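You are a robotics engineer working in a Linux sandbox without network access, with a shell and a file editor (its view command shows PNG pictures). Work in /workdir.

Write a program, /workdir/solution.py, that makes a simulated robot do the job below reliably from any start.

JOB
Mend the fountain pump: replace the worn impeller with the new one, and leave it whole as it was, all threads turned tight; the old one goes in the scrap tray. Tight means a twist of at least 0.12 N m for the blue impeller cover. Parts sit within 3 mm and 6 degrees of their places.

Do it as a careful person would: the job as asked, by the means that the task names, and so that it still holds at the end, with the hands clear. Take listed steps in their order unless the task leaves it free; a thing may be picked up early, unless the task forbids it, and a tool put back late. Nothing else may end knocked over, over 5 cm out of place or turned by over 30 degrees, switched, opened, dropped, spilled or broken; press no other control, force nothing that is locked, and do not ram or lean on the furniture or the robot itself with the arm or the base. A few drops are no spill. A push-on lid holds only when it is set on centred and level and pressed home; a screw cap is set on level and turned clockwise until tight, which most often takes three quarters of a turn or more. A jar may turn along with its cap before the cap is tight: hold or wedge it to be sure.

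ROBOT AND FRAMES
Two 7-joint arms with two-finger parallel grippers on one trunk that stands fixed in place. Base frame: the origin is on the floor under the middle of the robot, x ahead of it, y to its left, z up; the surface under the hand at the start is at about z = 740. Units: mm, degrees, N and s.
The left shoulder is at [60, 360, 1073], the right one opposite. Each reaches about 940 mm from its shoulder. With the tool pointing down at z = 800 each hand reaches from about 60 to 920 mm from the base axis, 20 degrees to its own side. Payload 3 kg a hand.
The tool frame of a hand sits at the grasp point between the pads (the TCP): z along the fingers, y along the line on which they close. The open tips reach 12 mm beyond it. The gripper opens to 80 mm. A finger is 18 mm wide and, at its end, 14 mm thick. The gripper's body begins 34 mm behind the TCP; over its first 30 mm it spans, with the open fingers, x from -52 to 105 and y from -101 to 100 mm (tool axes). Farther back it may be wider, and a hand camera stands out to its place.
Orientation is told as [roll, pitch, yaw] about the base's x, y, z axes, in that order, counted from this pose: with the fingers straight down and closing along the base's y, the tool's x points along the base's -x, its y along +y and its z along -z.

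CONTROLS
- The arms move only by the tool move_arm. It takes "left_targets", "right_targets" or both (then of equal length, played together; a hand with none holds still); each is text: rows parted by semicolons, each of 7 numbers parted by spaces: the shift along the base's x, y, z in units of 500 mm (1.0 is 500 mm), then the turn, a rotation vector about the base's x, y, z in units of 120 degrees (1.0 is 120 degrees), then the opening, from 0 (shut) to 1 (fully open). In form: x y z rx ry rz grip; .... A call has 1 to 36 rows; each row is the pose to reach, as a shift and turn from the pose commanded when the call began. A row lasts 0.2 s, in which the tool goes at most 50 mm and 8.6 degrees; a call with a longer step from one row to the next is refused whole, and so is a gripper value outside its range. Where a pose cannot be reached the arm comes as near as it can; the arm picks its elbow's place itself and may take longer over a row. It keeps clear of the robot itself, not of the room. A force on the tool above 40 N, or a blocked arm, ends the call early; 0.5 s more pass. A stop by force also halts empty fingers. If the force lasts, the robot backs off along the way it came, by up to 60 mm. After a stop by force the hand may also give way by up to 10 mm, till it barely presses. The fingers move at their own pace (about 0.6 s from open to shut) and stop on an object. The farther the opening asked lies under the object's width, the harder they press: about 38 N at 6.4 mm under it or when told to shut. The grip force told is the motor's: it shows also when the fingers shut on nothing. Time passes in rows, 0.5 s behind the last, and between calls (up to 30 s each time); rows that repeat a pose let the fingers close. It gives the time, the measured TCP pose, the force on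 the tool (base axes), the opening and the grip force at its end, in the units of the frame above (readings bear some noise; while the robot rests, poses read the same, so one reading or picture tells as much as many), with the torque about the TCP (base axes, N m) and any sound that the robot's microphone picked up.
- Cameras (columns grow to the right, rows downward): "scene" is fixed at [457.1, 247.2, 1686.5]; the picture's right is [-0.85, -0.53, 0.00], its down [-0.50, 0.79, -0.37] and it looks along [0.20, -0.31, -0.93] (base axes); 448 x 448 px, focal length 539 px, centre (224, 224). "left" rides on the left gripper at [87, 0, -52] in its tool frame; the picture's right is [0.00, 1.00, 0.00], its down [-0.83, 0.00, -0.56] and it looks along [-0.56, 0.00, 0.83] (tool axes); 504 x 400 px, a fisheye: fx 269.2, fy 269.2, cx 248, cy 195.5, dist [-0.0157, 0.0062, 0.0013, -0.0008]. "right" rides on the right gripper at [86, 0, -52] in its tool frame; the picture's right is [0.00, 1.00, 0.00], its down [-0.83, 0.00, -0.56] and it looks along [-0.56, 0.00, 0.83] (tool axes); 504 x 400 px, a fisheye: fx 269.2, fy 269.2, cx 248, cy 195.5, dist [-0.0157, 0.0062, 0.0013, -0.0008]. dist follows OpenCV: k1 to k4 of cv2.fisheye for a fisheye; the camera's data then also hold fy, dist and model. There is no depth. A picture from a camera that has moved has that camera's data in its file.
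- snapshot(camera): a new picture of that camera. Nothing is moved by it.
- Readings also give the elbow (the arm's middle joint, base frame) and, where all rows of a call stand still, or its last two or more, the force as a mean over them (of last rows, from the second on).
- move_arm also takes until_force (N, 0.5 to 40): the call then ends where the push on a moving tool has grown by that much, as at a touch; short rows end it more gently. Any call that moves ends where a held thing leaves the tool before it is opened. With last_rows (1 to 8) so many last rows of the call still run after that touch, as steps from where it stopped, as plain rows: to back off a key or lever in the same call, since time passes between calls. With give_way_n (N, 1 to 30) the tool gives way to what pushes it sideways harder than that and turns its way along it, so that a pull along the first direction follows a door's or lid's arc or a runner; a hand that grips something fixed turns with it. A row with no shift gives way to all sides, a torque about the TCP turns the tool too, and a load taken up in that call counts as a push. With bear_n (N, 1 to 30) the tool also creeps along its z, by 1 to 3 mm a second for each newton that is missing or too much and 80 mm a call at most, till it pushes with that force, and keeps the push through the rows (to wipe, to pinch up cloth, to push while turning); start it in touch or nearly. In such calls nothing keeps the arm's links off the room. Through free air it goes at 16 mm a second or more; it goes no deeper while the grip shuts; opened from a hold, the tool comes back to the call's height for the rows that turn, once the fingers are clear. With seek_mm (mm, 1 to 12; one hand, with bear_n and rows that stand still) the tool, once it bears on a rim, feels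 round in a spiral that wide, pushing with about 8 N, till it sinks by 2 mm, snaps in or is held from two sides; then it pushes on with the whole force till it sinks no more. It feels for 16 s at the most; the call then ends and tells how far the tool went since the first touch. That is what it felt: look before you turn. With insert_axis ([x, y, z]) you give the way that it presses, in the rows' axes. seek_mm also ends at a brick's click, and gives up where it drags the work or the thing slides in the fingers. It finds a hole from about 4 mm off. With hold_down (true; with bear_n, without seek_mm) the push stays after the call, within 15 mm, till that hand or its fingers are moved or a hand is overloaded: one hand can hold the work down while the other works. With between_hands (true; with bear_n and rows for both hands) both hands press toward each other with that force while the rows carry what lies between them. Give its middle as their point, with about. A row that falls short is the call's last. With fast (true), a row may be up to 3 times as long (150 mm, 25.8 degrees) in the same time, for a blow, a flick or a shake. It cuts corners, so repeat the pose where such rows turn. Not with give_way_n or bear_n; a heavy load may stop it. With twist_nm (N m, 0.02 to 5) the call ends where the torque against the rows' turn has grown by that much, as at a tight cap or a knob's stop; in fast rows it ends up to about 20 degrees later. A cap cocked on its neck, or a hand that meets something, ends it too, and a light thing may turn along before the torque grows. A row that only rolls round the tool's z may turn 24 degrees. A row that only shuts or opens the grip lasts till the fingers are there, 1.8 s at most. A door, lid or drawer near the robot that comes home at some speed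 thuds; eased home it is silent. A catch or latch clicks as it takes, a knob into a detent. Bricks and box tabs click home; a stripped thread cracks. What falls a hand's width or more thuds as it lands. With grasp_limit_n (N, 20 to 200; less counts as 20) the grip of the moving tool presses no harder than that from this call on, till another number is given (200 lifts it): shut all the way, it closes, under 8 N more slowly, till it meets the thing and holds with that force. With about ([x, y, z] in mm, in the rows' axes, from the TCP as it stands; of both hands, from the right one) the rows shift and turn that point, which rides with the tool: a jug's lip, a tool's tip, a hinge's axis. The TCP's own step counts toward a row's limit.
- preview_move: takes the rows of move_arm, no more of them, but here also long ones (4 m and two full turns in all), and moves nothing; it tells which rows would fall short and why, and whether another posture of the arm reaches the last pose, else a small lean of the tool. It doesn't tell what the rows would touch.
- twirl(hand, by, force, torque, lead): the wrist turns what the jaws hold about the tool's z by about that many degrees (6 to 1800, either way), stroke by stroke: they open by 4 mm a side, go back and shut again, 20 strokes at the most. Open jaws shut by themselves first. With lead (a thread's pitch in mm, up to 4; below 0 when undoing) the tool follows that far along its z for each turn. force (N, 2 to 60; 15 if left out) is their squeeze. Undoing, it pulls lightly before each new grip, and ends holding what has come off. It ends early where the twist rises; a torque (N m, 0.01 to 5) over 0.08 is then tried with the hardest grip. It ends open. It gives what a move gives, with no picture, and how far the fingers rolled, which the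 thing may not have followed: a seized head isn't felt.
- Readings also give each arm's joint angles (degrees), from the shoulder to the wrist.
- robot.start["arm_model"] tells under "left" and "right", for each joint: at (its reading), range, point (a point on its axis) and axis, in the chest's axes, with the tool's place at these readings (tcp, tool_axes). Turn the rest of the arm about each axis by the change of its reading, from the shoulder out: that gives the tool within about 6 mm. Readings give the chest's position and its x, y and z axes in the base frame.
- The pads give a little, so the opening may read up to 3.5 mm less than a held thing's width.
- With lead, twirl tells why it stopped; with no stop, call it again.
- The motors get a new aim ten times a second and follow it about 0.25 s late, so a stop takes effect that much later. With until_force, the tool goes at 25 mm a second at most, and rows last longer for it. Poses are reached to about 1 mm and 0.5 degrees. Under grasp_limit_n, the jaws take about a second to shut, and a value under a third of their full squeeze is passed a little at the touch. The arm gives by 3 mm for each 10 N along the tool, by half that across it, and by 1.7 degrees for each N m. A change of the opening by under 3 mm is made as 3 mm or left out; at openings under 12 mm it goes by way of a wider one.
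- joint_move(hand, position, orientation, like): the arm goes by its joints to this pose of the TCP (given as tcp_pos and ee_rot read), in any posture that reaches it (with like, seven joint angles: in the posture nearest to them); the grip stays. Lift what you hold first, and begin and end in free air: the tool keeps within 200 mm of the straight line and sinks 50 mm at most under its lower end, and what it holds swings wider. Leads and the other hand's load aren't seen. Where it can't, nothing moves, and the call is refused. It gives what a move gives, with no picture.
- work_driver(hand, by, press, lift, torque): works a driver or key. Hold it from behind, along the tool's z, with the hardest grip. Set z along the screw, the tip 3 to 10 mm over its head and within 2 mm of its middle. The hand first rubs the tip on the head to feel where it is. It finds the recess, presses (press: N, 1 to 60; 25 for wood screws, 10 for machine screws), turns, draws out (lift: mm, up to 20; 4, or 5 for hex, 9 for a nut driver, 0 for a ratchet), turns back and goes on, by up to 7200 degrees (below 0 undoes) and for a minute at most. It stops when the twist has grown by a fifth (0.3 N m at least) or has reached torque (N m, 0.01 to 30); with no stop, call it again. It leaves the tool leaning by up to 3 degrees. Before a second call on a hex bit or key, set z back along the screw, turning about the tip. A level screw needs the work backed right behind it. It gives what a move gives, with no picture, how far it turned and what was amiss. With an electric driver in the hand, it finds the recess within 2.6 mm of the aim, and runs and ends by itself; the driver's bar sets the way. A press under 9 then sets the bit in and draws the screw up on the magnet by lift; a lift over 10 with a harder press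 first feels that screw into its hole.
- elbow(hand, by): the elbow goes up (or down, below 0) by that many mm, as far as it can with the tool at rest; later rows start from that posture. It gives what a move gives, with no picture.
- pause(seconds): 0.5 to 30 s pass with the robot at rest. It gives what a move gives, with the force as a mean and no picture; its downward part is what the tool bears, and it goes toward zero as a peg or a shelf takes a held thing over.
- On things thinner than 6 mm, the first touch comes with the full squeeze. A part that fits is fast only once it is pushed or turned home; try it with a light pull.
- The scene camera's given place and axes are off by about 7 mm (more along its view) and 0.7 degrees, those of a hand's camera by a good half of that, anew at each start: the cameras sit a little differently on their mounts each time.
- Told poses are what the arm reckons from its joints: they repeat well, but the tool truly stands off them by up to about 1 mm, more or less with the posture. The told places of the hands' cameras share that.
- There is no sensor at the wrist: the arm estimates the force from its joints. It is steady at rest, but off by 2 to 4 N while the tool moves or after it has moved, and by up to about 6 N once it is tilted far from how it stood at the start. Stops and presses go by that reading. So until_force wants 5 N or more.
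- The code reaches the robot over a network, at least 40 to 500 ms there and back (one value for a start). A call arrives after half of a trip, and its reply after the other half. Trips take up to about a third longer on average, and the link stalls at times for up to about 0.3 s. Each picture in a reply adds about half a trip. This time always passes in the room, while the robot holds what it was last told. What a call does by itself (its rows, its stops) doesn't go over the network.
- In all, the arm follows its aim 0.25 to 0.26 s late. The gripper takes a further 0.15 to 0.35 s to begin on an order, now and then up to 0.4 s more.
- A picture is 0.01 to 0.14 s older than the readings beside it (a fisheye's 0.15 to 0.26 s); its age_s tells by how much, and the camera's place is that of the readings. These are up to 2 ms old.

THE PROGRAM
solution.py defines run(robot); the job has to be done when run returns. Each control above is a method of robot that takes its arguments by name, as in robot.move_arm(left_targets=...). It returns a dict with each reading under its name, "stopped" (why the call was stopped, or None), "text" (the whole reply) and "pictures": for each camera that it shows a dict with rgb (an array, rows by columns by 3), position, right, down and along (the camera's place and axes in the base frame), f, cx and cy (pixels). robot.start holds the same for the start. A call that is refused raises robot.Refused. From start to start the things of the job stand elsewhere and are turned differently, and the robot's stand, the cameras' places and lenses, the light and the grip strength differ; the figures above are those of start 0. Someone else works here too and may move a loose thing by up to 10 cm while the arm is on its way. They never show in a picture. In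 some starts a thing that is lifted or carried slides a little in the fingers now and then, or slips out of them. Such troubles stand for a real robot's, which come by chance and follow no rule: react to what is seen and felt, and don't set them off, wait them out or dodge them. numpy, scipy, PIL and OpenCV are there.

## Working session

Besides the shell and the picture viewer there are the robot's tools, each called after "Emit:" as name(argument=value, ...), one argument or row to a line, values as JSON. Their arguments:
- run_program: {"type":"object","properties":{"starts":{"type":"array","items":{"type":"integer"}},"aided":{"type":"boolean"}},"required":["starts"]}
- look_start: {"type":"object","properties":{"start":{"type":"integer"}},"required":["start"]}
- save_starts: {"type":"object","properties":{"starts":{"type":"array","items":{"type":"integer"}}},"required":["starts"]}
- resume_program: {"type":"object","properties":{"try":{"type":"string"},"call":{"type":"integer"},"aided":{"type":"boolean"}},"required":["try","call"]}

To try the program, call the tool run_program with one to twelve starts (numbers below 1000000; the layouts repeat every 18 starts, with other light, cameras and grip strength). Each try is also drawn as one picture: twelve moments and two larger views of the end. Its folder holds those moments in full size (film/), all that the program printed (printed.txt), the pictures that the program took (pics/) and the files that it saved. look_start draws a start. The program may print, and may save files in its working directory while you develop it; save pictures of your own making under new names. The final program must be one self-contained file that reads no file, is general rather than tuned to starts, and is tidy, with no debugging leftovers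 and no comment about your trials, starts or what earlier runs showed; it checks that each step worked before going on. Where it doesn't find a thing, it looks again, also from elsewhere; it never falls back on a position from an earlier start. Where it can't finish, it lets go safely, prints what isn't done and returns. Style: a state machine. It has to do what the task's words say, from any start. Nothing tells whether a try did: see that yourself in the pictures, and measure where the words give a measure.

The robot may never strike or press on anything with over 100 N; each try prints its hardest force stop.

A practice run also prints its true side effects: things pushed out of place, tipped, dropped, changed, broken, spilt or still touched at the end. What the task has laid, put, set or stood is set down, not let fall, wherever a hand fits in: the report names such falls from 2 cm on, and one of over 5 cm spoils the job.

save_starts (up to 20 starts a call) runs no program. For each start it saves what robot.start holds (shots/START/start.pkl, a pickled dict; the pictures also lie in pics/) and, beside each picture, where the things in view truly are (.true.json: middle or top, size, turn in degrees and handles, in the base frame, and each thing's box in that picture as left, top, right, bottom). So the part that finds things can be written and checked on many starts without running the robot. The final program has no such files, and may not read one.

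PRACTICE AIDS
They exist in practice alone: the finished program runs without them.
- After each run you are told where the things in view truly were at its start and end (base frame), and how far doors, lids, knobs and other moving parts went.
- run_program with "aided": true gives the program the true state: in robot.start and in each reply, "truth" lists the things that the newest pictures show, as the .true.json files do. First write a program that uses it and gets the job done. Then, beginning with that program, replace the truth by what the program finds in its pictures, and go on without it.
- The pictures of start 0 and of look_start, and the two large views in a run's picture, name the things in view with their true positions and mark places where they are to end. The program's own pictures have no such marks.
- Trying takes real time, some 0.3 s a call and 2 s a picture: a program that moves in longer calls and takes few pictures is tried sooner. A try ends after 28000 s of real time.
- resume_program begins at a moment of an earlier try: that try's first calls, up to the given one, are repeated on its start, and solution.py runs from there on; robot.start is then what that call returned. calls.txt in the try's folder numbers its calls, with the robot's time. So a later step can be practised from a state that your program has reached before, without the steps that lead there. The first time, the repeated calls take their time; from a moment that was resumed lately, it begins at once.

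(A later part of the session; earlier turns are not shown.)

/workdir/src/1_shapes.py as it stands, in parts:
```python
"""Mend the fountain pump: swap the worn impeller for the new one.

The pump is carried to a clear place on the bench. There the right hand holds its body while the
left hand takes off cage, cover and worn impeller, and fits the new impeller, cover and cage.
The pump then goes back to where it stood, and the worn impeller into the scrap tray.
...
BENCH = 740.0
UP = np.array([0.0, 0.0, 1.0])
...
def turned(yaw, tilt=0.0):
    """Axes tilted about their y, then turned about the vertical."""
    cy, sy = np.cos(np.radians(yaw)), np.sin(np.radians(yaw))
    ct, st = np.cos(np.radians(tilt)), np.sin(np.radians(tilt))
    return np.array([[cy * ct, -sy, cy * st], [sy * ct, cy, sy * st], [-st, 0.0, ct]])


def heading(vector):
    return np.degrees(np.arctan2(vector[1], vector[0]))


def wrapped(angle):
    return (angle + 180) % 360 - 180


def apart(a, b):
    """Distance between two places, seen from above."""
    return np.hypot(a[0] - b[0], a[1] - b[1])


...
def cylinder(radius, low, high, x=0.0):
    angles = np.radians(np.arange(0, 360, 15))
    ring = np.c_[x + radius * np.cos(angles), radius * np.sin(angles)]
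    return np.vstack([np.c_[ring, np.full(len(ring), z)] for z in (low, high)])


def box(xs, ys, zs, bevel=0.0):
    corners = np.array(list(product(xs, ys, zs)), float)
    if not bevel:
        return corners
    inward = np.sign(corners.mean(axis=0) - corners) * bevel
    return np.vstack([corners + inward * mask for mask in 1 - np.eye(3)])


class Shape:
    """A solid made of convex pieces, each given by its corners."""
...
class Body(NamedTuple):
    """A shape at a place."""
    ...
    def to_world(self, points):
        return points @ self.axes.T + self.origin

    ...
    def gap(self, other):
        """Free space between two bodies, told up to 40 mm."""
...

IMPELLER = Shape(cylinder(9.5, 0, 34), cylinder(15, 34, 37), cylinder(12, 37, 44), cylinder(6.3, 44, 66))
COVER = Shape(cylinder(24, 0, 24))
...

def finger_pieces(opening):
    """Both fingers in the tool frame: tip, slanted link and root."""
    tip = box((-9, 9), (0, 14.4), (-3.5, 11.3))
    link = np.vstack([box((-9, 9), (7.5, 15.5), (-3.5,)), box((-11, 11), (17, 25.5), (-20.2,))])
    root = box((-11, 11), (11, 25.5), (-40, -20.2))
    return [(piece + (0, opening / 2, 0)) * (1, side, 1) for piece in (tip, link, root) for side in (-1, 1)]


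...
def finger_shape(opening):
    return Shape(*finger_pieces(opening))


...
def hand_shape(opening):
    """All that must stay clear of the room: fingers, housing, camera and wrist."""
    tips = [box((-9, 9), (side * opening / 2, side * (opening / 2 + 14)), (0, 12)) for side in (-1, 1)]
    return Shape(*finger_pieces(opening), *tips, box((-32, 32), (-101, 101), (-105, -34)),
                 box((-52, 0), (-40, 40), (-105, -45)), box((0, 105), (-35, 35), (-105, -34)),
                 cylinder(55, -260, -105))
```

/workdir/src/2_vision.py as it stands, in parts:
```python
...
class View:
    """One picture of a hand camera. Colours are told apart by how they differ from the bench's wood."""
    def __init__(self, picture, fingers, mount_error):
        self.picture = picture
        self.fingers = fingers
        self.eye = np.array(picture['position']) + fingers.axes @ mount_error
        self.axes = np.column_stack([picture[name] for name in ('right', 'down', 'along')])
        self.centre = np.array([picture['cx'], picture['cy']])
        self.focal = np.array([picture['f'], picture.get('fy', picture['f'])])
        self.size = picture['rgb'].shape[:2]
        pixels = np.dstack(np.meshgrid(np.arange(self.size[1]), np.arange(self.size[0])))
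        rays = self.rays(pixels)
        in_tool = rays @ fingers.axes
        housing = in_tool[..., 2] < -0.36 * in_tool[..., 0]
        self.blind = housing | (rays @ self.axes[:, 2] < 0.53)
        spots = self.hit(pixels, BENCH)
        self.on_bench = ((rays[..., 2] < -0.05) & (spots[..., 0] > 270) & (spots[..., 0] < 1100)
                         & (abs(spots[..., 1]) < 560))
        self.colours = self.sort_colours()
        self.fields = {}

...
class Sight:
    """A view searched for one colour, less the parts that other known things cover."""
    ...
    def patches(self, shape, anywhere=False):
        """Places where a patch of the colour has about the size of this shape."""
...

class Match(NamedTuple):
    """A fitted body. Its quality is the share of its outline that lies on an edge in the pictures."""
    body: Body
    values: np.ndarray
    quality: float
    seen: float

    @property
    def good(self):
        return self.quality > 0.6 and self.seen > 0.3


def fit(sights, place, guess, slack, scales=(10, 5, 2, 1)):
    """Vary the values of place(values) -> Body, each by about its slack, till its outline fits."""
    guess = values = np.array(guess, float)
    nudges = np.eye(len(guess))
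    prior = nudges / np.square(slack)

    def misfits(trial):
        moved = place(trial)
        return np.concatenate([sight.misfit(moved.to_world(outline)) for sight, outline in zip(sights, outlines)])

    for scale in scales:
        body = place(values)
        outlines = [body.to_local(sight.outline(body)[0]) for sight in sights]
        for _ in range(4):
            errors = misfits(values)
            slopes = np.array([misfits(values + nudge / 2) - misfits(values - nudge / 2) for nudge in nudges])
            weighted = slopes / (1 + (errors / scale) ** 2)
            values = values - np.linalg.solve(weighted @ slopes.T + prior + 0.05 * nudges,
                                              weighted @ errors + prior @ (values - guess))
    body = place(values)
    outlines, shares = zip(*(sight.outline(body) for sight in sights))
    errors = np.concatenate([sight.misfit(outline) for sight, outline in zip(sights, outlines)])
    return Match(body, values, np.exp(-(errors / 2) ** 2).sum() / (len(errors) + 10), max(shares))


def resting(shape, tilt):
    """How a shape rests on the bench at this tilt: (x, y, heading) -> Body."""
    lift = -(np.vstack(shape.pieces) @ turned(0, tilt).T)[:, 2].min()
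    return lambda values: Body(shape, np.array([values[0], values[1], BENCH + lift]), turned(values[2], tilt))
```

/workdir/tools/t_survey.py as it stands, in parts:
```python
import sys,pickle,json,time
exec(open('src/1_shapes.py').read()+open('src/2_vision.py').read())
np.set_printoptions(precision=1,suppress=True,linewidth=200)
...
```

View /workdir/view/m1.png

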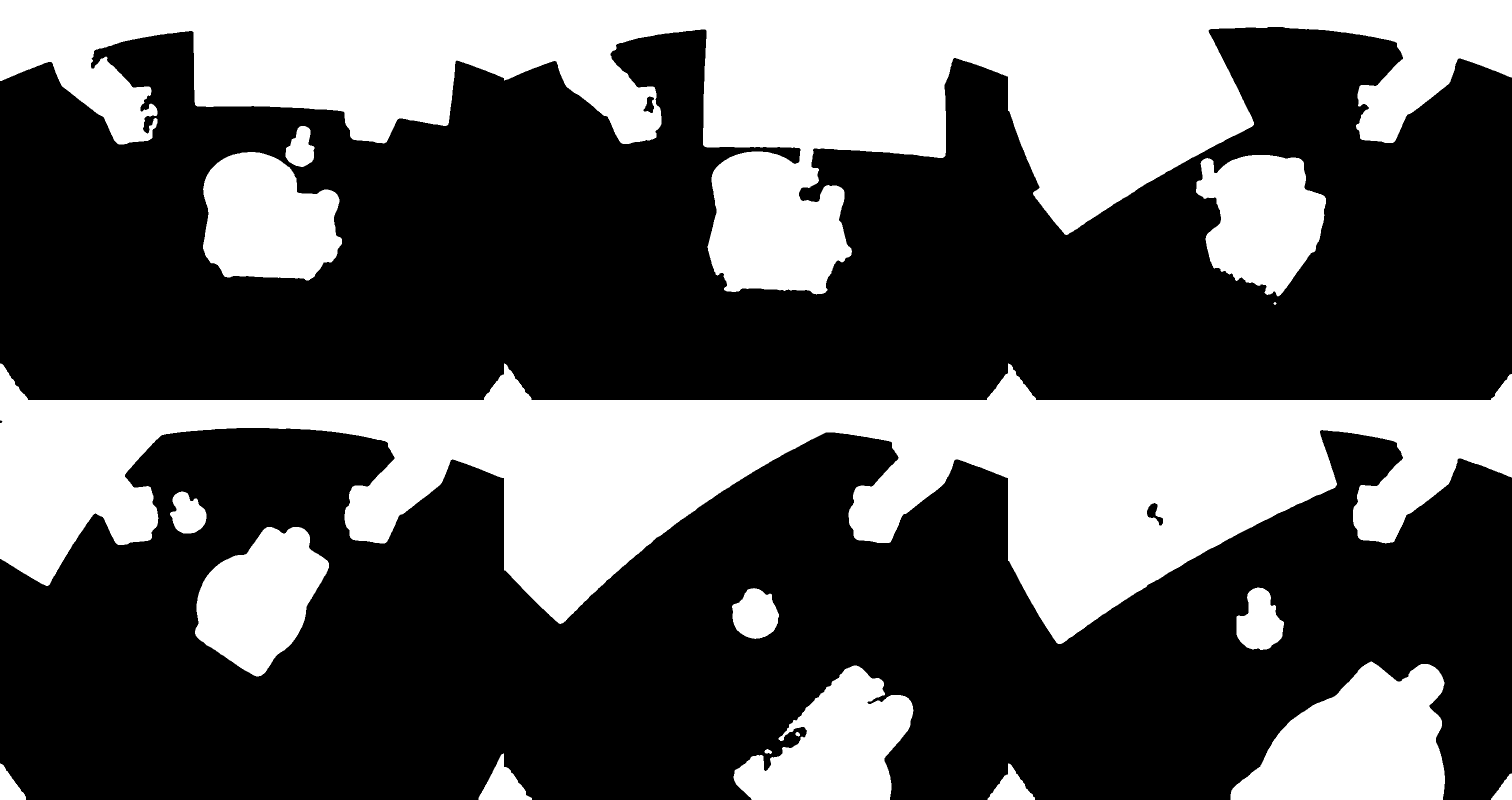

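```bash
cd /workdir; python3 - <<'EOF'
s=open('src/1_shapes.py').read()
a=s.index("IMPELLER = Shape"); b=s.index("def finger_pieces")
s=s[:a]+'''IMPELLER = Shape(cylinder(9.5, 0, 34), cylinder(15, 34, 36.5), cylinder(12.5, 36.5, 44), cylinder(6.3, 44, 66))
TRAY = Shape(box((-64, 64), (-49, 49), (0, 4)),
             *(box((side * 63, side * 69), (-51, 51), (0, 34)) for side in (-1, 1)),
             *(box((-66, 66), (side * 48, side * 54), (0, 34)) for side in (-1, 1)))
LEAFLET = Shape(*([(x, y + width, z) for x, z in ((0, 0), (135, 265), (193, 0)) for width in (0, 140)]
                  for y in (-210, -70, 70)))


class Part(NamedTuple):
    shape: Shape
    colour: str
    width: float = 0.0      # between the fingers
    grip: float = 0.0       # height of the grasp point over its foot
    seat: float = 0.0       # height of its foot over the bench when it is home in the pump


PARTS = {
    'cage': Part(Shape(cylinder(29, 0, 42)), 'grey', 58, 28, 58),
    'cover': Part(Shape(cylinder(24, 0, 24)), 'blue', 47, 16.5, 58),
    'worn impeller': Part(IMPELLER, 'ochre', 12.5, 60, 26),
    'new impeller': Part(IMPELLER, 'grey', 12.5, 60, 26),
    'tray': Part(TRAY, 'red'),
    'leaflet': Part(LEAFLET, 'grey'),
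}


@lru_cache(maxsize=None)
def pump_part(topmost):
    """The pump with this part outermost. It stands on its impeller's axis, the nozzle toward +x."""
    pieces = [box((-33.5, 67.5), (-29, 29), (5, 57.5), bevel=4.4), cylinder(19, 58, 72),
              cylinder(8, 58, 87, x=53), box((67, 78), (-5, 5), (14, 24))]
    if topmost is None:
        return Part(Shape(*pieces), 'grey')
    part = PARTS[topmost]
    pieces += [piece + part.seat * UP for piece in part.shape.pieces]
    if topmost == 'cover':
        pieces.append(cylinder(6.3, 82, 92))
    return Part(Shape(*pieces), 'grey', part.width, part.seat + part.grip)


'''+s[b:]
open('src/1_shapes.py','w').write(s)

s=open('src/2_vision.py').read()
a=s.index("class Match("); b=s.index("def fit(")
s=s[:a]+'''class Match(NamedTuple):
    """A fitted body. Its quality is about the share of its outline that lies on an edge in the pictures."""
    body: Body
    values: np.ndarray
    quality: float


'''+s[b:]
s=s.replace('''    return Match(body, values, np.exp(-(errors / 2) ** 2).sum() / (len(errors) + 10), max(shares))''',
'''    on_edge = np.exp(-(errors / 2) ** 2).sum() / (len(errors) + 10)
    return Match(body, values, on_edge * min(1.0, max(shares) / 0.6))


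def best(matches):
    return max(matches, key=lambda match: match.quality, default=Match(None, None, 0.0))''')
s=s.replace("(abs(spots[..., 1]) < 560)","(abs(spots[..., 1]) < 520)")
open('src/2_vision.py','w').write(s)
EOF
cat > src/3_arm.py <<'EOF'


# ---------------------------------------------------------------- the arms

class Setback(Exception):
    """A step did not work; its state is tried again."""


class Pose(NamedTuple):
    """A hand's grasp point and bearing. The jaws always close level; a tilt above 0 lifts the camera."""
    point: np.ndarray
    yaw: float
    tilt: float = 0.0

    @property
    def axes(self):
        return turned(self.yaw, 180 + self.tilt)

    def raised(self, height):
        return self._replace(point=self.point + height * UP)

    def at_height(self, z):
        return self.raised(z - self.point[2])

    def steps_to(self, goal, length, angle):
        turn = np.hypot(goal.yaw - self.yaw, goal.tilt - self.tilt)
        count = int(max(np.linalg.norm(goal.point - self.point) / length, turn / angle)) + 1
        return [Pose(*(a + (b - a) * step / count for a, b in zip(self, goal))) for step in range(1, count + 1)]


class Arm:
    """One arm with its hand and camera."""

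    def __init__(self, robot, side):
        self.robot, self.side = robot, side
        self.sign = 1 if side == 'left' else -1
        self.shoulder = np.array([60.0, 360.0 * self.sign, 1073.0])
        self.rest = Pose(np.array([420.0, 380.0 * self.sign, 1000.0]), 0.0)
        self.mount_error = np.zeros(3)
        self.opening = 80.0
        self.held = None        # the name of what the hand carries
        self.load = None        # its body, in the tool frame
        self.sounds = []
        self.read(robot.start)
        self.pose = Pose(self.point, 0.0)
        self.adopt_measured_pose()

    def read(self, reply):
        self.point = np.array(reply[f'{self.side}_tcp_pos'])
        turn = Rotation.from_euler('xyz', reply[f'{self.side}_ee_rot'], degrees=True)
        self.axes = turn.as_matrix() @ turned(0, 180)
        self.width = reply[f'{self.side}_grip_width']
        self.force = np.array(reply.get(f'{self.side}_mean force', reply[f'{self.side}_contact_force']))
        self.twist = reply[f'{self.side}_torque'][2]
        self.sounds += [line for line in reply['text'].splitlines() if line.startswith('heard')]
        return reply

    def adopt_measured_pose(self):
        yaw = self.pose.yaw + wrapped(heading(self.axes[:, 1]) - 90 - self.pose.yaw)
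        ahead = self.axes[:, 2] @ turned(yaw)
        self.pose = Pose(self.point, yaw, np.degrees(np.arctan2(-ahead[0], -ahead[2])))
        self.aimed_axes = self.axes

    def is_at(self, pose, tolerance):
        turn = Rotation.from_matrix(self.axes.T @ pose.axes).magnitude()
        return np.linalg.norm(self.point - pose.point) < tolerance and np.degrees(turn) < tolerance * 0.7

    def targets(self, poses):
        rows = [[*(pose.point - self.pose.point) / 500,
                 *Rotation.from_matrix(pose.axes @ self.aimed_axes.T).as_rotvec(degrees=True) / 120,
                 self.opening / 80] for pose in poses]
        return {f'{self.side}_targets': '; '.join(' '.join(f'{value:.6f}' for value in row) for row in rows)}

    def move(self, goal=None, step=45, turn=8, still=0, **options):
        """Go straight to a pose, in rows of this length and angle. Tells why the arm stopped, if it did."""
        goal = goal or self.pose
        poses = self.pose.steps_to(goal, step, turn) + [goal] * still
        while poses:
            count = next((i for i, pose in enumerate(poses) if abs(pose.yaw - self.pose.yaw) > 150), 36)
            batch, poses = poses[:min(count, 36)], poses[min(count, 36):]
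            stopped = self.read(self.robot.move_arm(**self.targets(batch), **options))['stopped']
            self.pose, self.aimed_axes = batch[-1], batch[-1].axes
            if stopped or 'bear_n' in options or not self.is_at(self.pose, 4):
                self.adopt_measured_pose()
            if self.held and self.width < self.held_width - 4:
                raise Setback(f'the {self.held} slipped out of the fingers')
            if stopped:
                return stopped
        return None

    def go(self, goal, **options):
        """Move through free air, and make sure that the hand arrives."""
        for _ in range(3):
            stopped = self.move(goal, **options)
            if stopped and 'force' in stopped:
                break
            if self.is_at(goal, 4):
                return
        raise Setback(f'the {self.side} hand did not get to its pose')

    def feel_to(self, goal, force=6, step=3):
        """Move gently till the pose is reached (True) or the hand truly bears on something (False)."""
        for _ in range(8):
            before = self.point
            if not self.move(goal, step=step, until_force=force):
                return True
            if np.linalg.norm(self.point - before) < 0.8:
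                break
        return False

    def open(self, opening):
        self.held = self.load = None
        self.opening = min(opening, 80)
        self.move(still=1)

    def shut(self, width, force=200):
        """Close the fingers. Tells whether they found something of this width."""
        self.opening = 0
        self.move(still=2, grasp_limit_n=force)
        self.held_width = self.width
        return abs(self.width - width) < 3.5

    def take_load(self, name, body):
        self.held = name
        self.load = Body(body.shape, (body.origin - self.point) @ self.axes, self.axes.T @ body.axes)

    def load_at(self, pose=None):
        point, axes = (pose.point, pose.axes) if pose else (self.point, self.axes)
        return Body(self.load.shape, point + axes @ self.load.origin, axes @ self.load.axes)

    def hand(self):
        return Body(hand_shape(round(self.width)), self.point, self.axes)

    def look(self):
        """A picture, taken once the arm has been at rest for longer than a picture is old."""
        self.read(self.robot.pause(seconds=0.5))
        picture = self.read(self.robot.snapshot(camera=self.side))['pictures'][self.side]
        return View(picture, Body(finger_shape(round(self.width)), self.point, self.axes), self.mount_error)

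    def within_reach(self, pose):
        """A quick guess from the arm's length and the range of its wrist."""
        wrist = pose.point - 207 * pose.axes[:, 2] - self.shoulder
        along = wrist @ pose.axes[:, 2]
        across = np.sqrt(wrist @ wrist - along ** 2) - 88
        return 230 < np.hypot(along, across) < 708 and -195 < self.sign * (pose.yaw - heading(wrist)) < 105

    def can_follow(self, *poses):
        """Whether the robot itself finds this way to be in reach."""
        rows = [row for a, b in zip((self.pose, *poses), poses) for row in a.steps_to(b, 400, 60)]
        try:
            return 'fall short' not in self.robot.preview_move(**self.targets(rows))['text']
        except self.robot.Refused:
            return False
EOF
cat > src/4_bench.py <<'EOF'


# ---------------------------------------------------------------- what is on the bench

GOOD = 0.45             # least quality of a match that is believed
TRAVEL = BENCH + 160    # height at which an empty hand clears all but the leaflet
LOOK = 65               # how far over a grasp the hand stops to look
RESTING_TILTS = {'cage': (0, 90), 'cover': (0, 90), 'worn impeller': (0, 81), 'new impeller': (0, 81)}


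def tilt_of(body):
    return np.degrees(np.arccos(np.clip(body.axes[2, 2], -1, 1)))


def yaw_of(body):
    return heading(body.axes[:, 1]) - 90


class Bench:
    """Where things are, how they are found, and what room they leave."""

    def __init__(self, arms):
        self.arms = arms
        self.things = {}
        self.stack = ['worn impeller', 'cover', 'cage']     # the parts on the pump, innermost first

    def part(self, name):
        return pump_part(self.stack[-1] if self.stack else None) if name == 'pump' else PARTS[name]

    def restack(self, stack):
        self.stack = stack
        self.things['pump'] = self.things['pump']._replace(shape=self.part('pump').shape)

    def sights(self, views, name, colour=None):
        colour = colour or self.part(name).colour
        alike = [body for other, body in self.things.items()
                 if other != name and (other in ('pump', 'leaflet') or colour == 'grey' != other != 'tray')]
        hands = [arm.hand() for arm in self.arms]
        return [Sight(view, colour, [view.fingers, *alike, *(h for h in hands if apart(h.origin, view.eye) > 110)])
                for view in views]

    def refit(self, views, name):
        """Fit a thing where it is believed to be."""
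        body = self.things[name]
        place = resting(self.part(name).shape, tilt_of(body))
        return fit(self.sights(views, name), place, (*body.origin[:2], yaw_of(body)), (20, 20, 20))

    def detect(self, views, name):
        """The best fit of a thing anywhere in these views, in any way that it can rest."""
        shape, sights = self.part(name).shape, self.sights(views, name)
        large = name == 'leaflet'
        scales = (60, 30, 15, 5, 2) if large else (10, 5, 2, 1)
        matches = []
        for spot in [spot for sight in sights for spot in sight.patches(shape, anywhere=large)]:
            for tilt in RESTING_TILTS.get(name, (0,)):
                for yaw in range(0, 360, 60) if tilt or name in ('pump', 'tray') else (0,):
                    start = spot - turned(yaw, tilt) @ shape.middle * (not large)
                    matches.append(fit(sights, resting(shape, tilt), (*start[:2], yaw), (100, 100, 200), scales))
        return best(matches)

    def update(self, views, name):
        """Find a thing in these views, or forget where it is."""
        match = self.refit(views, name) if name in self.things else best([])
        if match.quality < GOOD + 0.1:
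            match = best([match, self.detect(views, name)])
        if match.quality < GOOD:
            self.things.pop(name, None)
            return False
        self.things[name] = match.body
        return True

    def room(self, arm, pose, opening=None, ignoring=(), load=None):
        """The least gap that a hand and its load leave at a pose; below zero they collide."""
        hand = Body(hand_shape(round(opening or arm.width)), pose.point, pose.axes)
        if hand.to_world(hand.shape.points)[:, 2].min() < BENCH + 2:
            return -1.0
        movers = [hand] + ([load] if load else [arm.load_at(pose)] if arm.load else [])
        others = [body for name, body in self.things.items() if name not in ignoring]
        others += [other.hand() for other in self.arms if other is not arm and other.side not in ignoring]
        return min(mover.gap(other) for mover in movers for other in others)

    def route(self, arm, start, goal):
        """Poses that lead from start to goal with room to spare, or None."""
        margin = min(14.0, self.room(arm, start) - 2, self.room(arm, goal) - 2)

        def clear(a, b):
            steps = a.steps_to(b, 14, 7)
            return all(self.room(arm, pose) > max(margin, 1) for pose in steps[::4] + steps)

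        if clear(start, goal):
            return [goal]
        height = max(start.point[2], goal.point[2])
        spots = sorted((np.array([x, y, height]) for x in range(360, 820, 45) for y in range(-400, 460, 45)),
                       key=lambda spot: apart(start.point, spot) + apart(spot, goal.point))
        for spot, share in product(spots[:110], (0.5, 0.0, 1.0)):
            via = Pose(spot, *(a + (b - a) * share for a, b in zip(start[1:], goal[1:])))
            if arm.within_reach(via) and self.room(arm, via) > margin and clear(start, via) and clear(via, goal):
                return [via, goal]
        return None
EOF
cat > src/5_job.py <<'EOF'


# ---------------------------------------------------------------- handling

CARRY = 10              # how high a thing is carried over the bench
WORK_PLACE = (480, 40)  # where both hands get at the pump best
WORK_YAW = -90.0        # there the nozzle points at the right hand
STROKE = 46             # how far to either side the left wrist may roll beside the right hand
TIGHT = 0.12


def spots_near(wish, radius, spacing=25):
    """Places on the bench, the nearest first."""
    offsets = np.arange(-(radius // spacing), radius // spacing + 1) * spacing
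    spots = [np.array([wish[0] + dx, wish[1] + dy, BENCH]) for dx, dy in product(offsets, offsets)]
    return sorted((spot for spot in spots if spot[0] > 385 and apart(spot, wish) <= radius),
                  key=lambda spot: apart(spot, wish))


def placing(load, foot, yaw):
    """The pose of a hand that stands its load upright on this point."""
    axis = load.axes[:, 2]
    pose = Pose(foot, yaw, wrapped(180 - np.degrees(np.arctan2(axis[0], axis[2]))))
    return pose._replace(point=foot - pose.axes @ load.origin)


def gripped(body, pose):
    """A body in the tool frame of a hand at this pose."""
    return Body(body.shape, (body.origin - pose.point) @ pose.axes, pose.axes.T @ body.axes)


def holding_pose(pump):
    """The right hand reaches in low from the nozzle's end and grips the pump's sides."""
    return Pose(pump.to_world(np.array([58.0, 0.0, 41.0])), wrapped(yaw_of(pump)), 71.0)


class Hands:
    """Looking for things, picking them up, carrying them and setting them down."""

    def __init__(self, robot):
        self.left, self.right = Arm(robot, 'left'), Arm(robot, 'right')
        self.bench = Bench((self.left, self.right))
        self.things = self.bench.things
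        self.pump_is_held = False

    def calibrate(self, arm):
        """Find how the camera sits on its mount, from the fingers seen against bare wood."""
        for y in (250, 330, 170):
            self.travel(arm, Pose(np.array([450.0, y * arm.sign, TRAVEL + 40]), 0.0, 35.0))
            view = arm.look()
            sight, fingers = Sight(view, 'grey'), view.fingers
            match = best(fit([sight], lambda error: fingers._replace(origin=fingers.to_world(-error)), guess, 8)
                         for guess in product((-6, 6), (0,), (-6, 6)))
            if match.quality > 0.55:
                arm.mount_error = arm.mount_error + match.values
                return
        raise Setback(f'the {arm.side} camera does not show its fingers clearly')

    def travel(self, arm, goal):
        """Take an empty hand up, over and down to a pose in free air."""
        self.make_way_for(arm)
        start = arm.pose.at_height(max(arm.pose.point[2], TRAVEL))
        if apart(arm.point, goal.point) < 25 and abs(arm.pose.yaw - goal.yaw) + abs(arm.pose.tilt - goal.tilt) < 10:
            route = [goal]
        else:
            route = self.bench.route(arm, start, goal.at_height(max(goal.point[2], TRAVEL)))
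            if not route:
                raise Setback(f'there is no free way for the {arm.side} hand')
            route = [start, *route, goal]
        for pose in route:
            if not arm.is_at(pose, 1.5):
                arm.go(pose)

    def make_way_for(self, arm):
        other = self.right if arm is self.left else self.left
        if arm is self.right:
            self.release_pump()
        if not (other is self.right and self.pump_is_held):
            self.withdraw(other)

    def withdraw(self, arm):
        if arm.sign * arm.point[1] < 240 or arm.point[2] < TRAVEL:
            start = arm.pose.at_height(max(arm.pose.point[2], TRAVEL))
            for pose in [start, *(self.bench.route(arm, start, arm.rest) or [arm.rest])]:
                arm.go(pose)

    def release_pump(self):
        if self.pump_is_held:
            self.pump_is_held = False
            self.right.open(80)
            self.right.go(self.right.pose._replace(point=self.right.point - 45 * self.right.axes[:, 2]))

    def search(self, *names):
        """Look over the bench from one place after another till all these things are found."""
        outlooks = [(self.left, 600, 130, 0), (self.right, 600, -130, 0), (self.left, 700, 260, -25),
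                    (self.right, 700, -260, 25), (self.left, 470, 200, 0), (self.right, 470, -200, 0),
                    (self.left, 600, -40, -60), (self.left, 480, 100, -150), (self.right, 480, -100, 150)]
        views = []
        for arm, x, y, yaw in outlooks:
            self.release_pump()
            arm.open(80)
            self.travel(arm, Pose(np.array([x, y, BENCH + 290]), yaw, 10.0))
            views.append(arm.look())
            if len(views) > 1 and all([name in self.things or self.bench.update(views[-2:], name) for name in names]):
                return
        raise Setback('cannot find the ' + ', '.join(name for name in names if name not in self.things))

    def opening_for(self, name):
        return min(80, self.bench.part(name).width + 34)

    def grasp_at(self, name, yaw, tilt):
        body, part = self.things[name], self.bench.part(name)
        pose = Pose(body.to_world(part.grip * UP), yaw, tilt)
        return pose._replace(point=pose.point - 4 * (pose.axes[:, 2] + body.axes[:, 2]))

    def choose_grasp(self, name, arms, yaw_wished, destination=None):
        """The most upright grasp that has room and reach, also at the destination if one is given."""
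        body, opening = self.things[name], self.opening_for(name)
        if tilt_of(body) < 45:
            bearings = product(range(-210, 211, 15), (0, -10, 10, -20, 20, -30, 30))
        else:
            bearings = product(wrapped(yaw_of(body)) + np.array([-360, -180, 0, 180, 360]), range(-25, 61, 5))
        options = []
        for (yaw, tilt), arm in product(bearings, arms):
            grasp = self.grasp_at(name, yaw, tilt)
            load = gripped(body, grasp)
            ends = [grasp]
            if destination:
                ends.append(placing(load, destination.origin, yaw + wrapped(yaw_of(destination) - yaw_of(body))))
            upright = placing(load, np.array([*WORK_PLACE, BENCH]), 0.0)
            if all(arm.within_reach(end) for end in ends) and -36 < upright.tilt < 70:
                cost = abs(tilt) + abs(upright.tilt) + abs(ends[-1].yaw - yaw_wished) / 15 + 25 * arms.index(arm)
                options.append((cost, arm, ends, load))
        ranked = []
        for cost, arm, ends, load in sorted(options, key=lambda option: option[0]):
            if len(ranked) > 5 and cost > ranked[5][0]:
                break
            room = self.grasp_room(arm, name, ends, opening, load)
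            if room > 2:
                ranked = sorted(ranked + [(cost + 3 * max(0, 16 - room), arm, ends)], key=lambda option: option[0])
        for _, arm, ends in ranked:
            self.make_way_for(arm)
            above = [end.at_height(max(TRAVEL, end.point[2])) for end in ends]
            if arm.can_follow(arm.pose.at_height(max(TRAVEL, arm.point[2])), above[0], *ends):
                return arm, ends[0]
        return None, None

    def grasp_room(self, arm, name, ends, opening, load):
        """The least gap round a hand that comes down on a thing, and later lets go of it."""
        idle = [other.side for other in (self.left, self.right) if not (other is self.right and self.pump_is_held)]
        room = min(self.bench.room(arm, end.raised(height), opening, [name, *idle])
                   for end in ends for height in (0, 25, LOOK))
        own = Body(hand_shape(round(opening)), np.zeros(3), np.eye(3)).gap(load)
        return min(room, 2 * own)

    def pick(self, name, arms, yaw_wished=WORK_YAW, destination=None):
        """Grip a loose thing, looking at it till the last moment. Returns the arm that holds it."""
        for _ in range(5):
            if name not in self.things:
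                self.search(name)
            arm, grasp = self.choose_grasp(name, arms, yaw_wished, destination)
            if not arm and self.pump_is_held:
                self.release_pump()
                continue
            if not arm:
                raise Setback(f'no hand can get at the {name}')
            arm.opening = self.opening_for(name)
            self.travel(arm, grasp.raised(LOOK))
            if self.close_in(arm, name, grasp) and arm.shut(self.bench.part(name).width):
                body = self.things.pop(name)
                across = arm.axes[:, 1] * (arm.axes[:, 1] @ (arm.point - body.to_world(self.bench.part(name).grip * UP)))
                arm.take_load(name, body._replace(origin=body.origin + across))
                return arm
            arm.open(self.opening_for(name))
            arm.go(arm.pose.at_height(grasp.point[2] + LOOK))
        raise Setback(f'could not get hold of the {name}')

    def close_in(self, arm, name, grasp):
        """Come down from over a grasp in stages. False if the thing is no longer as it was."""
        for height in (22, 0, None):
            before = self.things[name]
            if not self.bench.update([arm.look()], name):
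                return False
            after = self.things[name]
            if apart(after.origin, before.origin) > 15 or after.axes[:, 2] @ before.axes[:, 2] < 0.95:
                return False
            grasp = self.grasp_at(name, grasp.yaw, grasp.tilt)
            if apart(grasp.point, arm.point) > 1.2:
                arm.move(grasp.at_height(arm.pose.point[2]), step=5)
            if height is not None and not arm.feel_to(grasp.raised(height), force=8, step=4):
                return False
        return True

    def check_load(self, arm):
        """See how the load has shifted or swung between the fingers."""
        load, colour = arm.load, self.bench.part(arm.held).colour

        def place(values):
            swing = turned(0, values[2])
            origin = arm.point + arm.axes @ (swing @ load.origin + (values[0], 0, values[1]))
            return Body(load.shape, origin, arm.axes @ swing @ load.axes)

        sights = self.bench.sights([arm.look()], arm.held, colour)
        match = best(fit(sights, place, (0, drop, swing), (5, 8, 8)) for drop, swing in ((0, 0), (6, 0), (0, -15), (0, 15)))
        if match.quality > GOOD:
            arm.take_load(arm.held, match.body)
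        return match

    def lift(self, arm, height=CARRY):
        arm.go(arm.pose.raised(height), step=8)

    def carry(self, arm, goal, height=CARRY):
        """Take the load to over its goal: round what is in the way, or else over it."""
        for lift in (height, 80, 115):
            level = BENCH + lift
            ends = [pose.raised(level - self.lowest(arm, pose)) for pose in (arm.pose, goal)]
            if abs(goal.tilt - arm.pose.tilt) > 12:
                ends = [pose.at_height(max(BENCH + 95, pose.point[2])) for pose in ends]
            ends[0] = ends[0].at_height(max(ends[0].point[2], arm.pose.point[2] - 2))
            route = self.bench.route(arm, *ends)
            if route:
                for pose in [ends[0], *route]:
                    if not arm.is_at(pose, 2.5):
                        arm.go(pose, step=25, turn=7)
                return
        raise Setback(f'there is no free way for the {arm.held}')

    @staticmethod
    def lowest(arm, pose):
        load = arm.load_at(pose)
        return load.origin[2] if arm.held == 'pump' else load.to_world(load.shape.points)[:, 2].min()

    def set_down(self, arm, goal):
        """Lower the load till it bears, let go and lift the hand off it."""
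        name = arm.held
        if arm.point[2] > goal.point[2] + 18:
            arm.go(goal.raised(14), step=20)
        arm.feel_to(goal.raised(-4))
        body = arm.load_at()
        body = Body(body.shape, np.array([*body.origin[:2], BENCH]), turned(yaw_of(body)))
        arm.open(self.bench.part(name).width + 22)
        self.things[name] = body
        arm.go(arm.pose.raised(LOOK), step=20)

    def free_place(self, arm, wish, yaws, room=25):
        """A pose near the wished place where the load can be stood with room around it."""
        for least, spot, yaw in product((room, 8), spots_near(wish, 200), yaws):
            goal = placing(arm.load, spot, yaw)
            opening = min(80, arm.width + 34)
            if (arm.within_reach(goal) and self.bench.room(arm, goal, opening) > least
                    and arm.can_follow(goal.raised(30), goal)):
                return goal
        raise Setback(f'there is no place to put the {arm.held}')

    def park(self, arm, wish, yaws):
        name = arm.held
        goal = self.free_place(arm, wish, yaws)
        self.carry(arm, goal)
        self.check_load(arm)
        self.set_down(arm, placing(arm.load, arm.load_at(goal).origin, goal.yaw))
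        self.bench.update([arm.look()], name)


# ---------------------------------------------------------------- the job

class Job(Hands):
    """The states of the repair. Each checks its own work and returns the next one."""

    def survey(self):
        for arm in (self.left, self.right):
            self.calibrate(arm)
        self.search('leaflet', 'pump', 'tray', 'new impeller')
        self.home = None
        return self.bring_pump

    def bring_pump(self):
        if 'pump' not in self.things:
            self.search('pump')
        self.shift_pump(self.work_place())
        return self.take_off_cage

    def work_place(self):
        for spot in spots_near(WORK_PLACE, 150):
            pump = Body(self.bench.part('pump').shape, spot, turned(WORK_YAW))
            hold = holding_pose(pump)
            if self.bench.room(self.right, hold, 80, ['pump', 'left'], pump) > 20:
                return pump
        raise Setback('there is no room to work on the pump')

    def shift_pump(self, destination):
        arm = self.pick('pump', [self.left, self.right], WORK_YAW, destination)
        if self.home is None:
            self.home = arm.load_at()
        yaw = arm.pose.yaw + wrapped(yaw_of(destination) - yaw_of(arm.load_at()))
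        goal = placing(arm.load, destination.origin, yaw)
        self.lift(arm, CARRY + 2)
        self.check_load(arm)
        self.carry(arm, goal)
        self.set_down(arm, goal)
        if not self.bench.update([arm.look()], 'pump') or apart(self.things['pump'].origin, destination.origin) > 15:
            raise Setback('the pump did not arrive')

    def hold_pump(self):
        """Grip the pump's body with the right hand, unless it does so already."""
        if self.pump_is_held:
            return
        hold = holding_pose(self.things['pump'])
        self.right.opening = 80
        self.travel(self.right, hold.raised(LOOK))
        if not self.right.feel_to(hold, force=9, step=4) or not self.right.shut(58):
            self.right.open(80)
            raise Setback('the right hand missed the pump')
        self.pump_is_held = True

    def measure_pump(self):
        """Look at the pump from two sides. Tells how far the part on top is from its seat."""
        arm, views = self.left, []
        arm.opening = 80
        for side in (-1, 1):
            self.travel(arm, Pose(self.things['pump'].origin + (TRAVEL - BENCH - 15) * UP, WORK_YAW + 40 * side))
            views.append(arm.look())
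        if not self.bench.update(views, 'pump'):
            raise Setback('the pump is not where it was')
        pump, name = self.things['pump'], self.bench.stack[-1] if self.bench.stack else None
        if name == 'cover':
            sights = [Sight(view, 'blue', [view.fingers]) for view in views]
            match = fit(sights, lambda foot: Body(PARTS[name].shape, foot, np.eye(3)), pump.origin + 58 * UP, 5)
            if match.quality < GOOD:
                raise Setback('the cover is not on the pump')
            self.things['pump'] = pump._replace(origin=np.array([*match.values[:2], BENCH]))
            return match.values[2] - BENCH - 58

    def on_pump(self, name, yaw=WORK_YAW):
        """The grasp of a part that sits in the pump."""
        return Pose(self.things['pump'].origin + (PARTS[name].seat + PARTS[name].grip) * UP, yaw)

    def grip_on_pump(self, name, yaw=WORK_YAW, force=200):
        arm, grasp = self.left, self.on_pump(name, yaw)
        arm.opening = min(80, PARTS[name].width + 22)
        arm.go(grasp.at_height(arm.pose.point[2]))
        arm.go(grasp.raised(30))
        if not arm.feel_to(grasp, force=8, step=4) or not arm.shut(PARTS[name].width, force):
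            raise Setback(f'the fingers missed the {name}')

    def take_away(self, name, lifted, wish):
        """Lift a part that has come free off the pump, and stand it on the bench."""
        arm, pump = self.left, self.things['pump']
        arm.take_load(name, Body(PARTS[name].shape, arm.point - PARTS[name].grip * UP, turned(arm.pose.yaw)))
        self.bench.restack(self.bench.stack[:-1])
        arm.go(arm.pose.raised(BENCH + 102 - arm.load_at().origin[2]), step=12)
        arm.go(Pose(arm.pose.point + (0, 100, 0), WORK_YAW + 40), step=25)
        self.check_load(arm)
        self.park(arm, pump.origin + (*wish, 0), (-50, -20, -90))

    def take_off_cage(self):
        self.hold_pump()
        self.measure_pump()
        self.grip_on_pump('cage')
        arm = self.left
        for _ in range(14):
            arm.move(arm.pose.raised(2), step=1)
            if arm.point[2] > self.on_pump('cage').point[2] + 4 and arm.force[2] > -6:
                break
        else:
            raise Setback('the cage does not come off')
        self.take_away('cage', 0, (-60, 230))
        return self.take_off_cover

    def regrip_pump(self):
        self.right.open(66)
        self.right.shut(58)

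    def take_off_cover(self):
        self.hold_pump()
        self.regrip_pump()
        self.measure_pump()
        arm = self.left
        self.grip_on_pump('cover', WORK_YAW - STROKE)
        for stroke in range(1, 16):
            grasp = arm.pose
            arm.move(grasp._replace(yaw=WORK_YAW + STROKE), turn=16)
            if stroke >= 6 and arm.feel_to(arm.pose.raised(14), force=7):
                break
            arm.open(58)
            arm.go(self.on_pump('cover', WORK_YAW - STROKE).raised(min(0.7 * stroke, 4.5)), turn=8)
            if not arm.shut(47):
                raise Setback('the fingers missed the cover')
        else:
            raise Setback('the cover does not come off')
        self.take_away('cover', 0, (-50, 125))
        return self.take_out_worn

    def take_out_worn(self):
        self.hold_pump()
        self.measure_pump()
        self.grip_on_pump('worn impeller')
        self.take_away('worn impeller', 0, (60, 190))
        return self.put_in_new

    def fetch(self, name):
        """Get a part into the left hand, upright, beside the pump."""
        beside = self.things['pump'].origin + (50, 115, 0)
        for _ in range(5):
            arm = self.pick(name, [self.left, self.right], -50)
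            self.lift(arm)
            if arm is self.left and abs(placing(arm.load, beside, 0).tilt) < 6:
                if apart(arm.point, beside) > 130:
                    self.carry(arm, self.free_place(arm, beside, (-50, -20, -90)))
                self.check_load(arm)
                if abs(placing(arm.load, beside, 0).tilt) < 8:
                    return
            self.park(arm, beside, (-50, -20, -90, 0, 45, 90, -135, 180, -180))
        raise Setback(f'could not get a straight hold of the {name}')

    def insert(self, name, foot_height, yaw=WORK_YAW):
        """Lower the part in the left hand into the pump, feeling for the way in if it catches."""
        arm = self.left
        goal = placing(arm.load, self.things['pump'].origin + foot_height * UP, yaw)
        above = goal.raised(102 - foot_height if name != 'new impeller' else 84 - foot_height)
        arm.go(arm.pose.at_height(above.point[2]), step=25)
        arm.go(above, step=25, still=1)
        if apart(arm.point, above.point) > 0.5:
            arm.adopt_measured_pose()
            arm.move(above, still=1)
        arm.feel_to(goal.raised(-3))
        if arm.point[2] > goal.point[2] + 4:
            arm.move(still=1, bear_n=8, seek_mm=6, insert_axis=[0, 0, -1])
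        if arm.point[2] > goal.point[2] + 3.5:
            raise Setback(f'the {name} does not go in')
        self.bench.restack(self.bench.stack + [name])

    def put_in_new(self):
        self.hold_pump()
        self.measure_pump()
        self.fetch('new impeller')
        self.insert('new impeller', 26)
        self.left.open(30)
        self.left.go(self.left.pose.raised(LOOK), step=20)
        return self.put_on_cover

    def put_on_cover(self):
        self.hold_pump()
        self.measure_pump()
        self.fetch('cover')
        self.insert('cover', 63, WORK_YAW + STROKE)
        return self.tighten_cover

    def tighten_cover(self):
        arm = self.left
        arm.held = arm.load = None
        for stroke in range(1, 12):
            goal = arm.pose._replace(yaw=WORK_YAW - STROKE).raised(-0.8)
            stopped = arm.move(goal, turn=6, twist_nm=0.35, grasp_limit_n=25)
            arm.open(58)
            arm.go(self.on_pump('cover', WORK_YAW + STROKE + 4).raised(max(0, 4.5 - 0.7 * stroke)))
            arm.move(arm.pose._replace(yaw=WORK_YAW + STROKE))
            if not arm.shut(47, 25):
                raise Setback('the fingers missed the cover')
            if stopped or stroke > 4:
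                twists = [arm.twist]
                for _ in range(5):
                    arm.move(arm.pose._replace(yaw=arm.pose.yaw - 1), still=1)
                    twists.append(arm.twist)
                print('twists', stroke, stopped, np.round(twists, 2))
                if max(twists) - twists[0] > 0.35 and stroke > 6:
                    break
        arm.open(66)
        arm.go(arm.pose.raised(LOOK))
        print('cover height', self.measure_pump())
        return self.put_on_cage

    def put_on_cage(self):
        arm = self.left
        self.fetch('cage')
        arm.sounds.clear()
        self.insert('cage', 60)
        for force in (14, 22, 30):
            if not any('snap' in sound for sound in arm.sounds):
                arm.move(still=7, bear_n=force)
        print(arm.sounds)
        arm.open(80)
        arm.go(arm.pose.raised(LOOK))
        return self.scrap_worn

    def scrap_worn(self):
        name = 'worn impeller'
        self.release_pump()
        arm = self.pick(name, [self.right], 0)
        self.lift(arm)
        goal = placing(arm.load, self.things['tray'].origin + 4 * UP, 0.0)
        self.carry(arm, goal, 46)
        self.set_down(arm, goal)
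        arm.look()
        return self.return_pump

    def return_pump(self):
        self.shift_pump(self.home._replace(origin=np.array([*self.home.origin[:2], BENCH])))
        return None


def run(robot):
    job = Job(robot)
    state = job.survey
    while state:
        print('==', state.__name__)
        state = state()
    for arm in (job.left, job.right):
        job.withdraw(arm)
EOF
cat > src/debug.py <<'EOF'


# ================= development harness (not part of the final program)
import pickle as _pk, traceback as _tb, sys as _sys
np.set_printoptions(precision=1, suppress=True, linewidth=200)
_N = {'pump': 'fountain pump', 'cage': 'grey strainer cage', 'cover': 'blue impeller cover', 'tray': 'scrap tray'}
_LOG = []
class _Spy:
    def __init__(s, robot):
        s.r = robot; s.start = robot.start; s.Refused = robot.Refused; s.truth = {}; s.t = 0; s.n = 0; s.fresh = {}
        s.note(robot.start)
    def note(s, r):
        tr = r.get('truth') or []
        if isinstance(tr, dict): tr = tr.get('things', [])
        s.fresh = {t['name']: t for t in tr if 'centre' in t}; s.truth.update(s.fresh); s.t = r.get('t', s.t)
    def __getattr__(s, k):
        def call(**kw):
            r = getattr(s.r, k)(**kw); s.note(r); s.n += k != 'preview_move'
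            h = 'right' if 'right_targets' in kw else 'left'
            if k == 'move_arm':
                rows = kw[h + '_targets'].split(';'); o = {a: b for a, b in kw.items() if 'targets' not in a}
                heard = [l for l in r['text'].split('\n') if l.startswith('heard') or 'first touch' in l]
                print(f"   .{s.n} t{s.t:.0f} {h[0]} {len(rows)}r {r[h+'_tcp_pos']} {r[h+'_ee_rot']} w{r[h+'_grip_width']} F{r.get(h+'_mean force', r[h+'_contact_force'])} T{r[h+'_torque'][2]} {o or ''} {(r['stopped'] or '')[:100]} {heard or ''}")
            if k == 'preview_move' and 'short' in r['text']: print('   .preview', r['text'][:160])
            return r
        return call
def _err(name, body):
    t = _SPY.truth.get(_N.get(name, name))
    if t is None or body is None: return 'no truth'
    mid = {'pump': np.array([22.5, 0, 44.]), 'leaflet': np.array([96.5, 0, 133.])}.get(name, body.shape.middle)
    e = body.to_world(mid) - t['centre']
    dy = wrapped(yaw_of(body) - t['yaw']) if name == 'pump' else 0
    return f"err {e} yaw {dy:.1f} tilt {tilt_of(body):.0f}/{t['tilt']} true {t['centre']}" + ('' if t['name'] in _SPY.fresh else ' STALE')
_look = Arm.look
def _look2(s):
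    v = _look(s); v.id = len(_LOG)
    _LOG.append(dict(side=s.side, picture={k: x for k, x in v.picture.items() if k != 'rgb'}, png=cv2.imencode('.png', v.picture['rgb'])[1], point=s.point, axes=s.axes, width=s.width, mount=s.mount_error, truth=dict(_SPY.truth), fresh=list(_SPY.fresh),
                     held=s.held, load=s.load and (s.load.origin, s.load.axes), stack=list(_JOB.bench.stack), things={n: (b.origin, b.axes) for n, b in _JOB.things.items()},
                     hands=[(a.side, a.point, a.axes, a.width) for a in _JOB.bench.arms], caller=_sys._getframe(1).f_code.co_name, n=_SPY.n))
    return v
Arm.look = _look2
_fit = fit; _last = []
def fit(*a, **k):
    m = _fit(*a, **k); _last.append(m); return m
_update = Bench.update
def _update2(s, views, name):
    _last.clear(); ok = _update(s, views, name)
    print(f"  see {name} v{[v.id for v in views]} q{best(_last).quality:.2f} n{len(_last)} {'' if ok else 'NOT FOUND'}", _err(name, s.things.get(name) or best(_last).body))
    return ok
Bench.update = _update2
_check = Hands.check_load
def _check2(s, arm, *a, **k):
    before = arm.load; m = _check(s, arm, *a, **k)
    print(f"  load {arm.held} v{len(_LOG)-1} q{m.quality:.2f} d{m.values}", _err(arm.held, m.body))
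    return m
Hands.check_load = _check2
_init = Hands.__init__
def _init2(s, robot):
    global _JOB
    _init(s, robot); _JOB = s
Hands.__init__ = _init2
_run = run
def run(robot):
    global _SPY
    _SPY = _Spy(robot)
    try: _run(_SPY)
    except Exception: print('CRASH', _tb.format_exc()[-900:])
    _pk.dump(_LOG, open('views.pkl', 'wb'))
    print('mounts', _JOB.left.mount_error, _JOB.right.mount_error)
    print(('.' * 99 + '\n') * 0)
EOF
cat > tools/build.sh <<'EOF'
#!/bin/sh
cd /workdir; cat src/[1-9]_*.py > solution.py; [ "$1" = final ] || cat src/debug.py >> solution.py; python3 -m py_compile solution.py && wc -l solution.py
EOF
chmod +x tools/build.sh; tools/build.sh
```

```text
1183 solution.py
```

Emit:
run_program(
  starts=[1],
  aided=true,
)

```text
start 1: the program ran to its end; ended at 7 s after 5 calls; force stops 0; side effects: none; picture: runs/018_start1/film.png
truly, at the start (base frame, mm): fountain pump middle [689.0, 45.0, 784.0], turned -109.0 degrees; new impeller middle [799.0, 18.0, 773.0], turned 10.0 degrees; blue impeller cover middle [696.0, 66.0, 810.0], turned -109.0 degrees; grey strainer cage middle [696.0, 66.0, 819.0], turned -109.0 degrees; scrap tray top [760.0, -235.0, 744.0], turned -90.0 degrees; scrap tray middle [760.0, -235.0, 757.0], turned -90.0 degrees
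truly, at the end (base frame, mm): fountain pump middle [689.0, 45.0, 784.0], turned -109.0 degrees; new impeller middle [799.0, 18.0, 773.0], turned 10.0 degrees; blue impeller cover middle [696.0, 66.0, 810.0], turned -109.0 degrees; grey strainer cage middle [696.0, 66.0, 819.0], turned -109.0 degrees; scrap tray top [760.0, -235.0, 744.0], turned -90.0 degrees; scrap tray middle [760.0, -235.0, 757.0], turned -90.0 degrees
== survey
   .1 t1 r 1r [581.2, -239.0, 1087.8] [0.0, 0.0, 0.0] w80.0 F[0.2, 0.09, -0.14] T0.0   
   .2 t3 r 6r [419.6, -380.0, 1000.2] [0.1, -0.1, 0.0] w80.0 F[1.3, 1.0, -0.7] T0.1   
   .3 t5 l 5r [449.7, 249.3, 939.8] [-0.4, 35.1, -0.4] w80.0 F[-3.3, -0.2, -0.2] T-0.13   
CRASH Traceback (most recent call last):
  File "solution.py", line 1179, in run
    try: _run(_SPY)
         ~~~~^^^^^^
  File "solution.py", line 1111, in run
    state = state()
  File "solution.py", line 876, in survey
    self.calibrate(arm)
    ~~~~~~~~~~~~~~^^^^^
  File "solution.py", line 655, in calibrate
    view = arm.look()
  File "solution.py", line 1149, in _look2
    v = _look(s); v.id = len(_LOG)
  File "solution.py", line 490, in look
    picture = self.read(self.robot.snapshot(camera=self.side))['pictures'][self.side]
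              ~~~~~~~~~^^^^^^^^^^^^^^^^^^^^^^^^^^^^^^^^^^^^^^^
  File "solution.py", line 402, in read
    self.point = np.array(reply[f'{self.side}_tcp_pos'])
                          ~~~~~^^^^^^^^^^^^^^^^^^^^^^^^
KeyError: 'left_tcp_pos'

mounts [0. 0. 0.] [0. 0. 0.]
```

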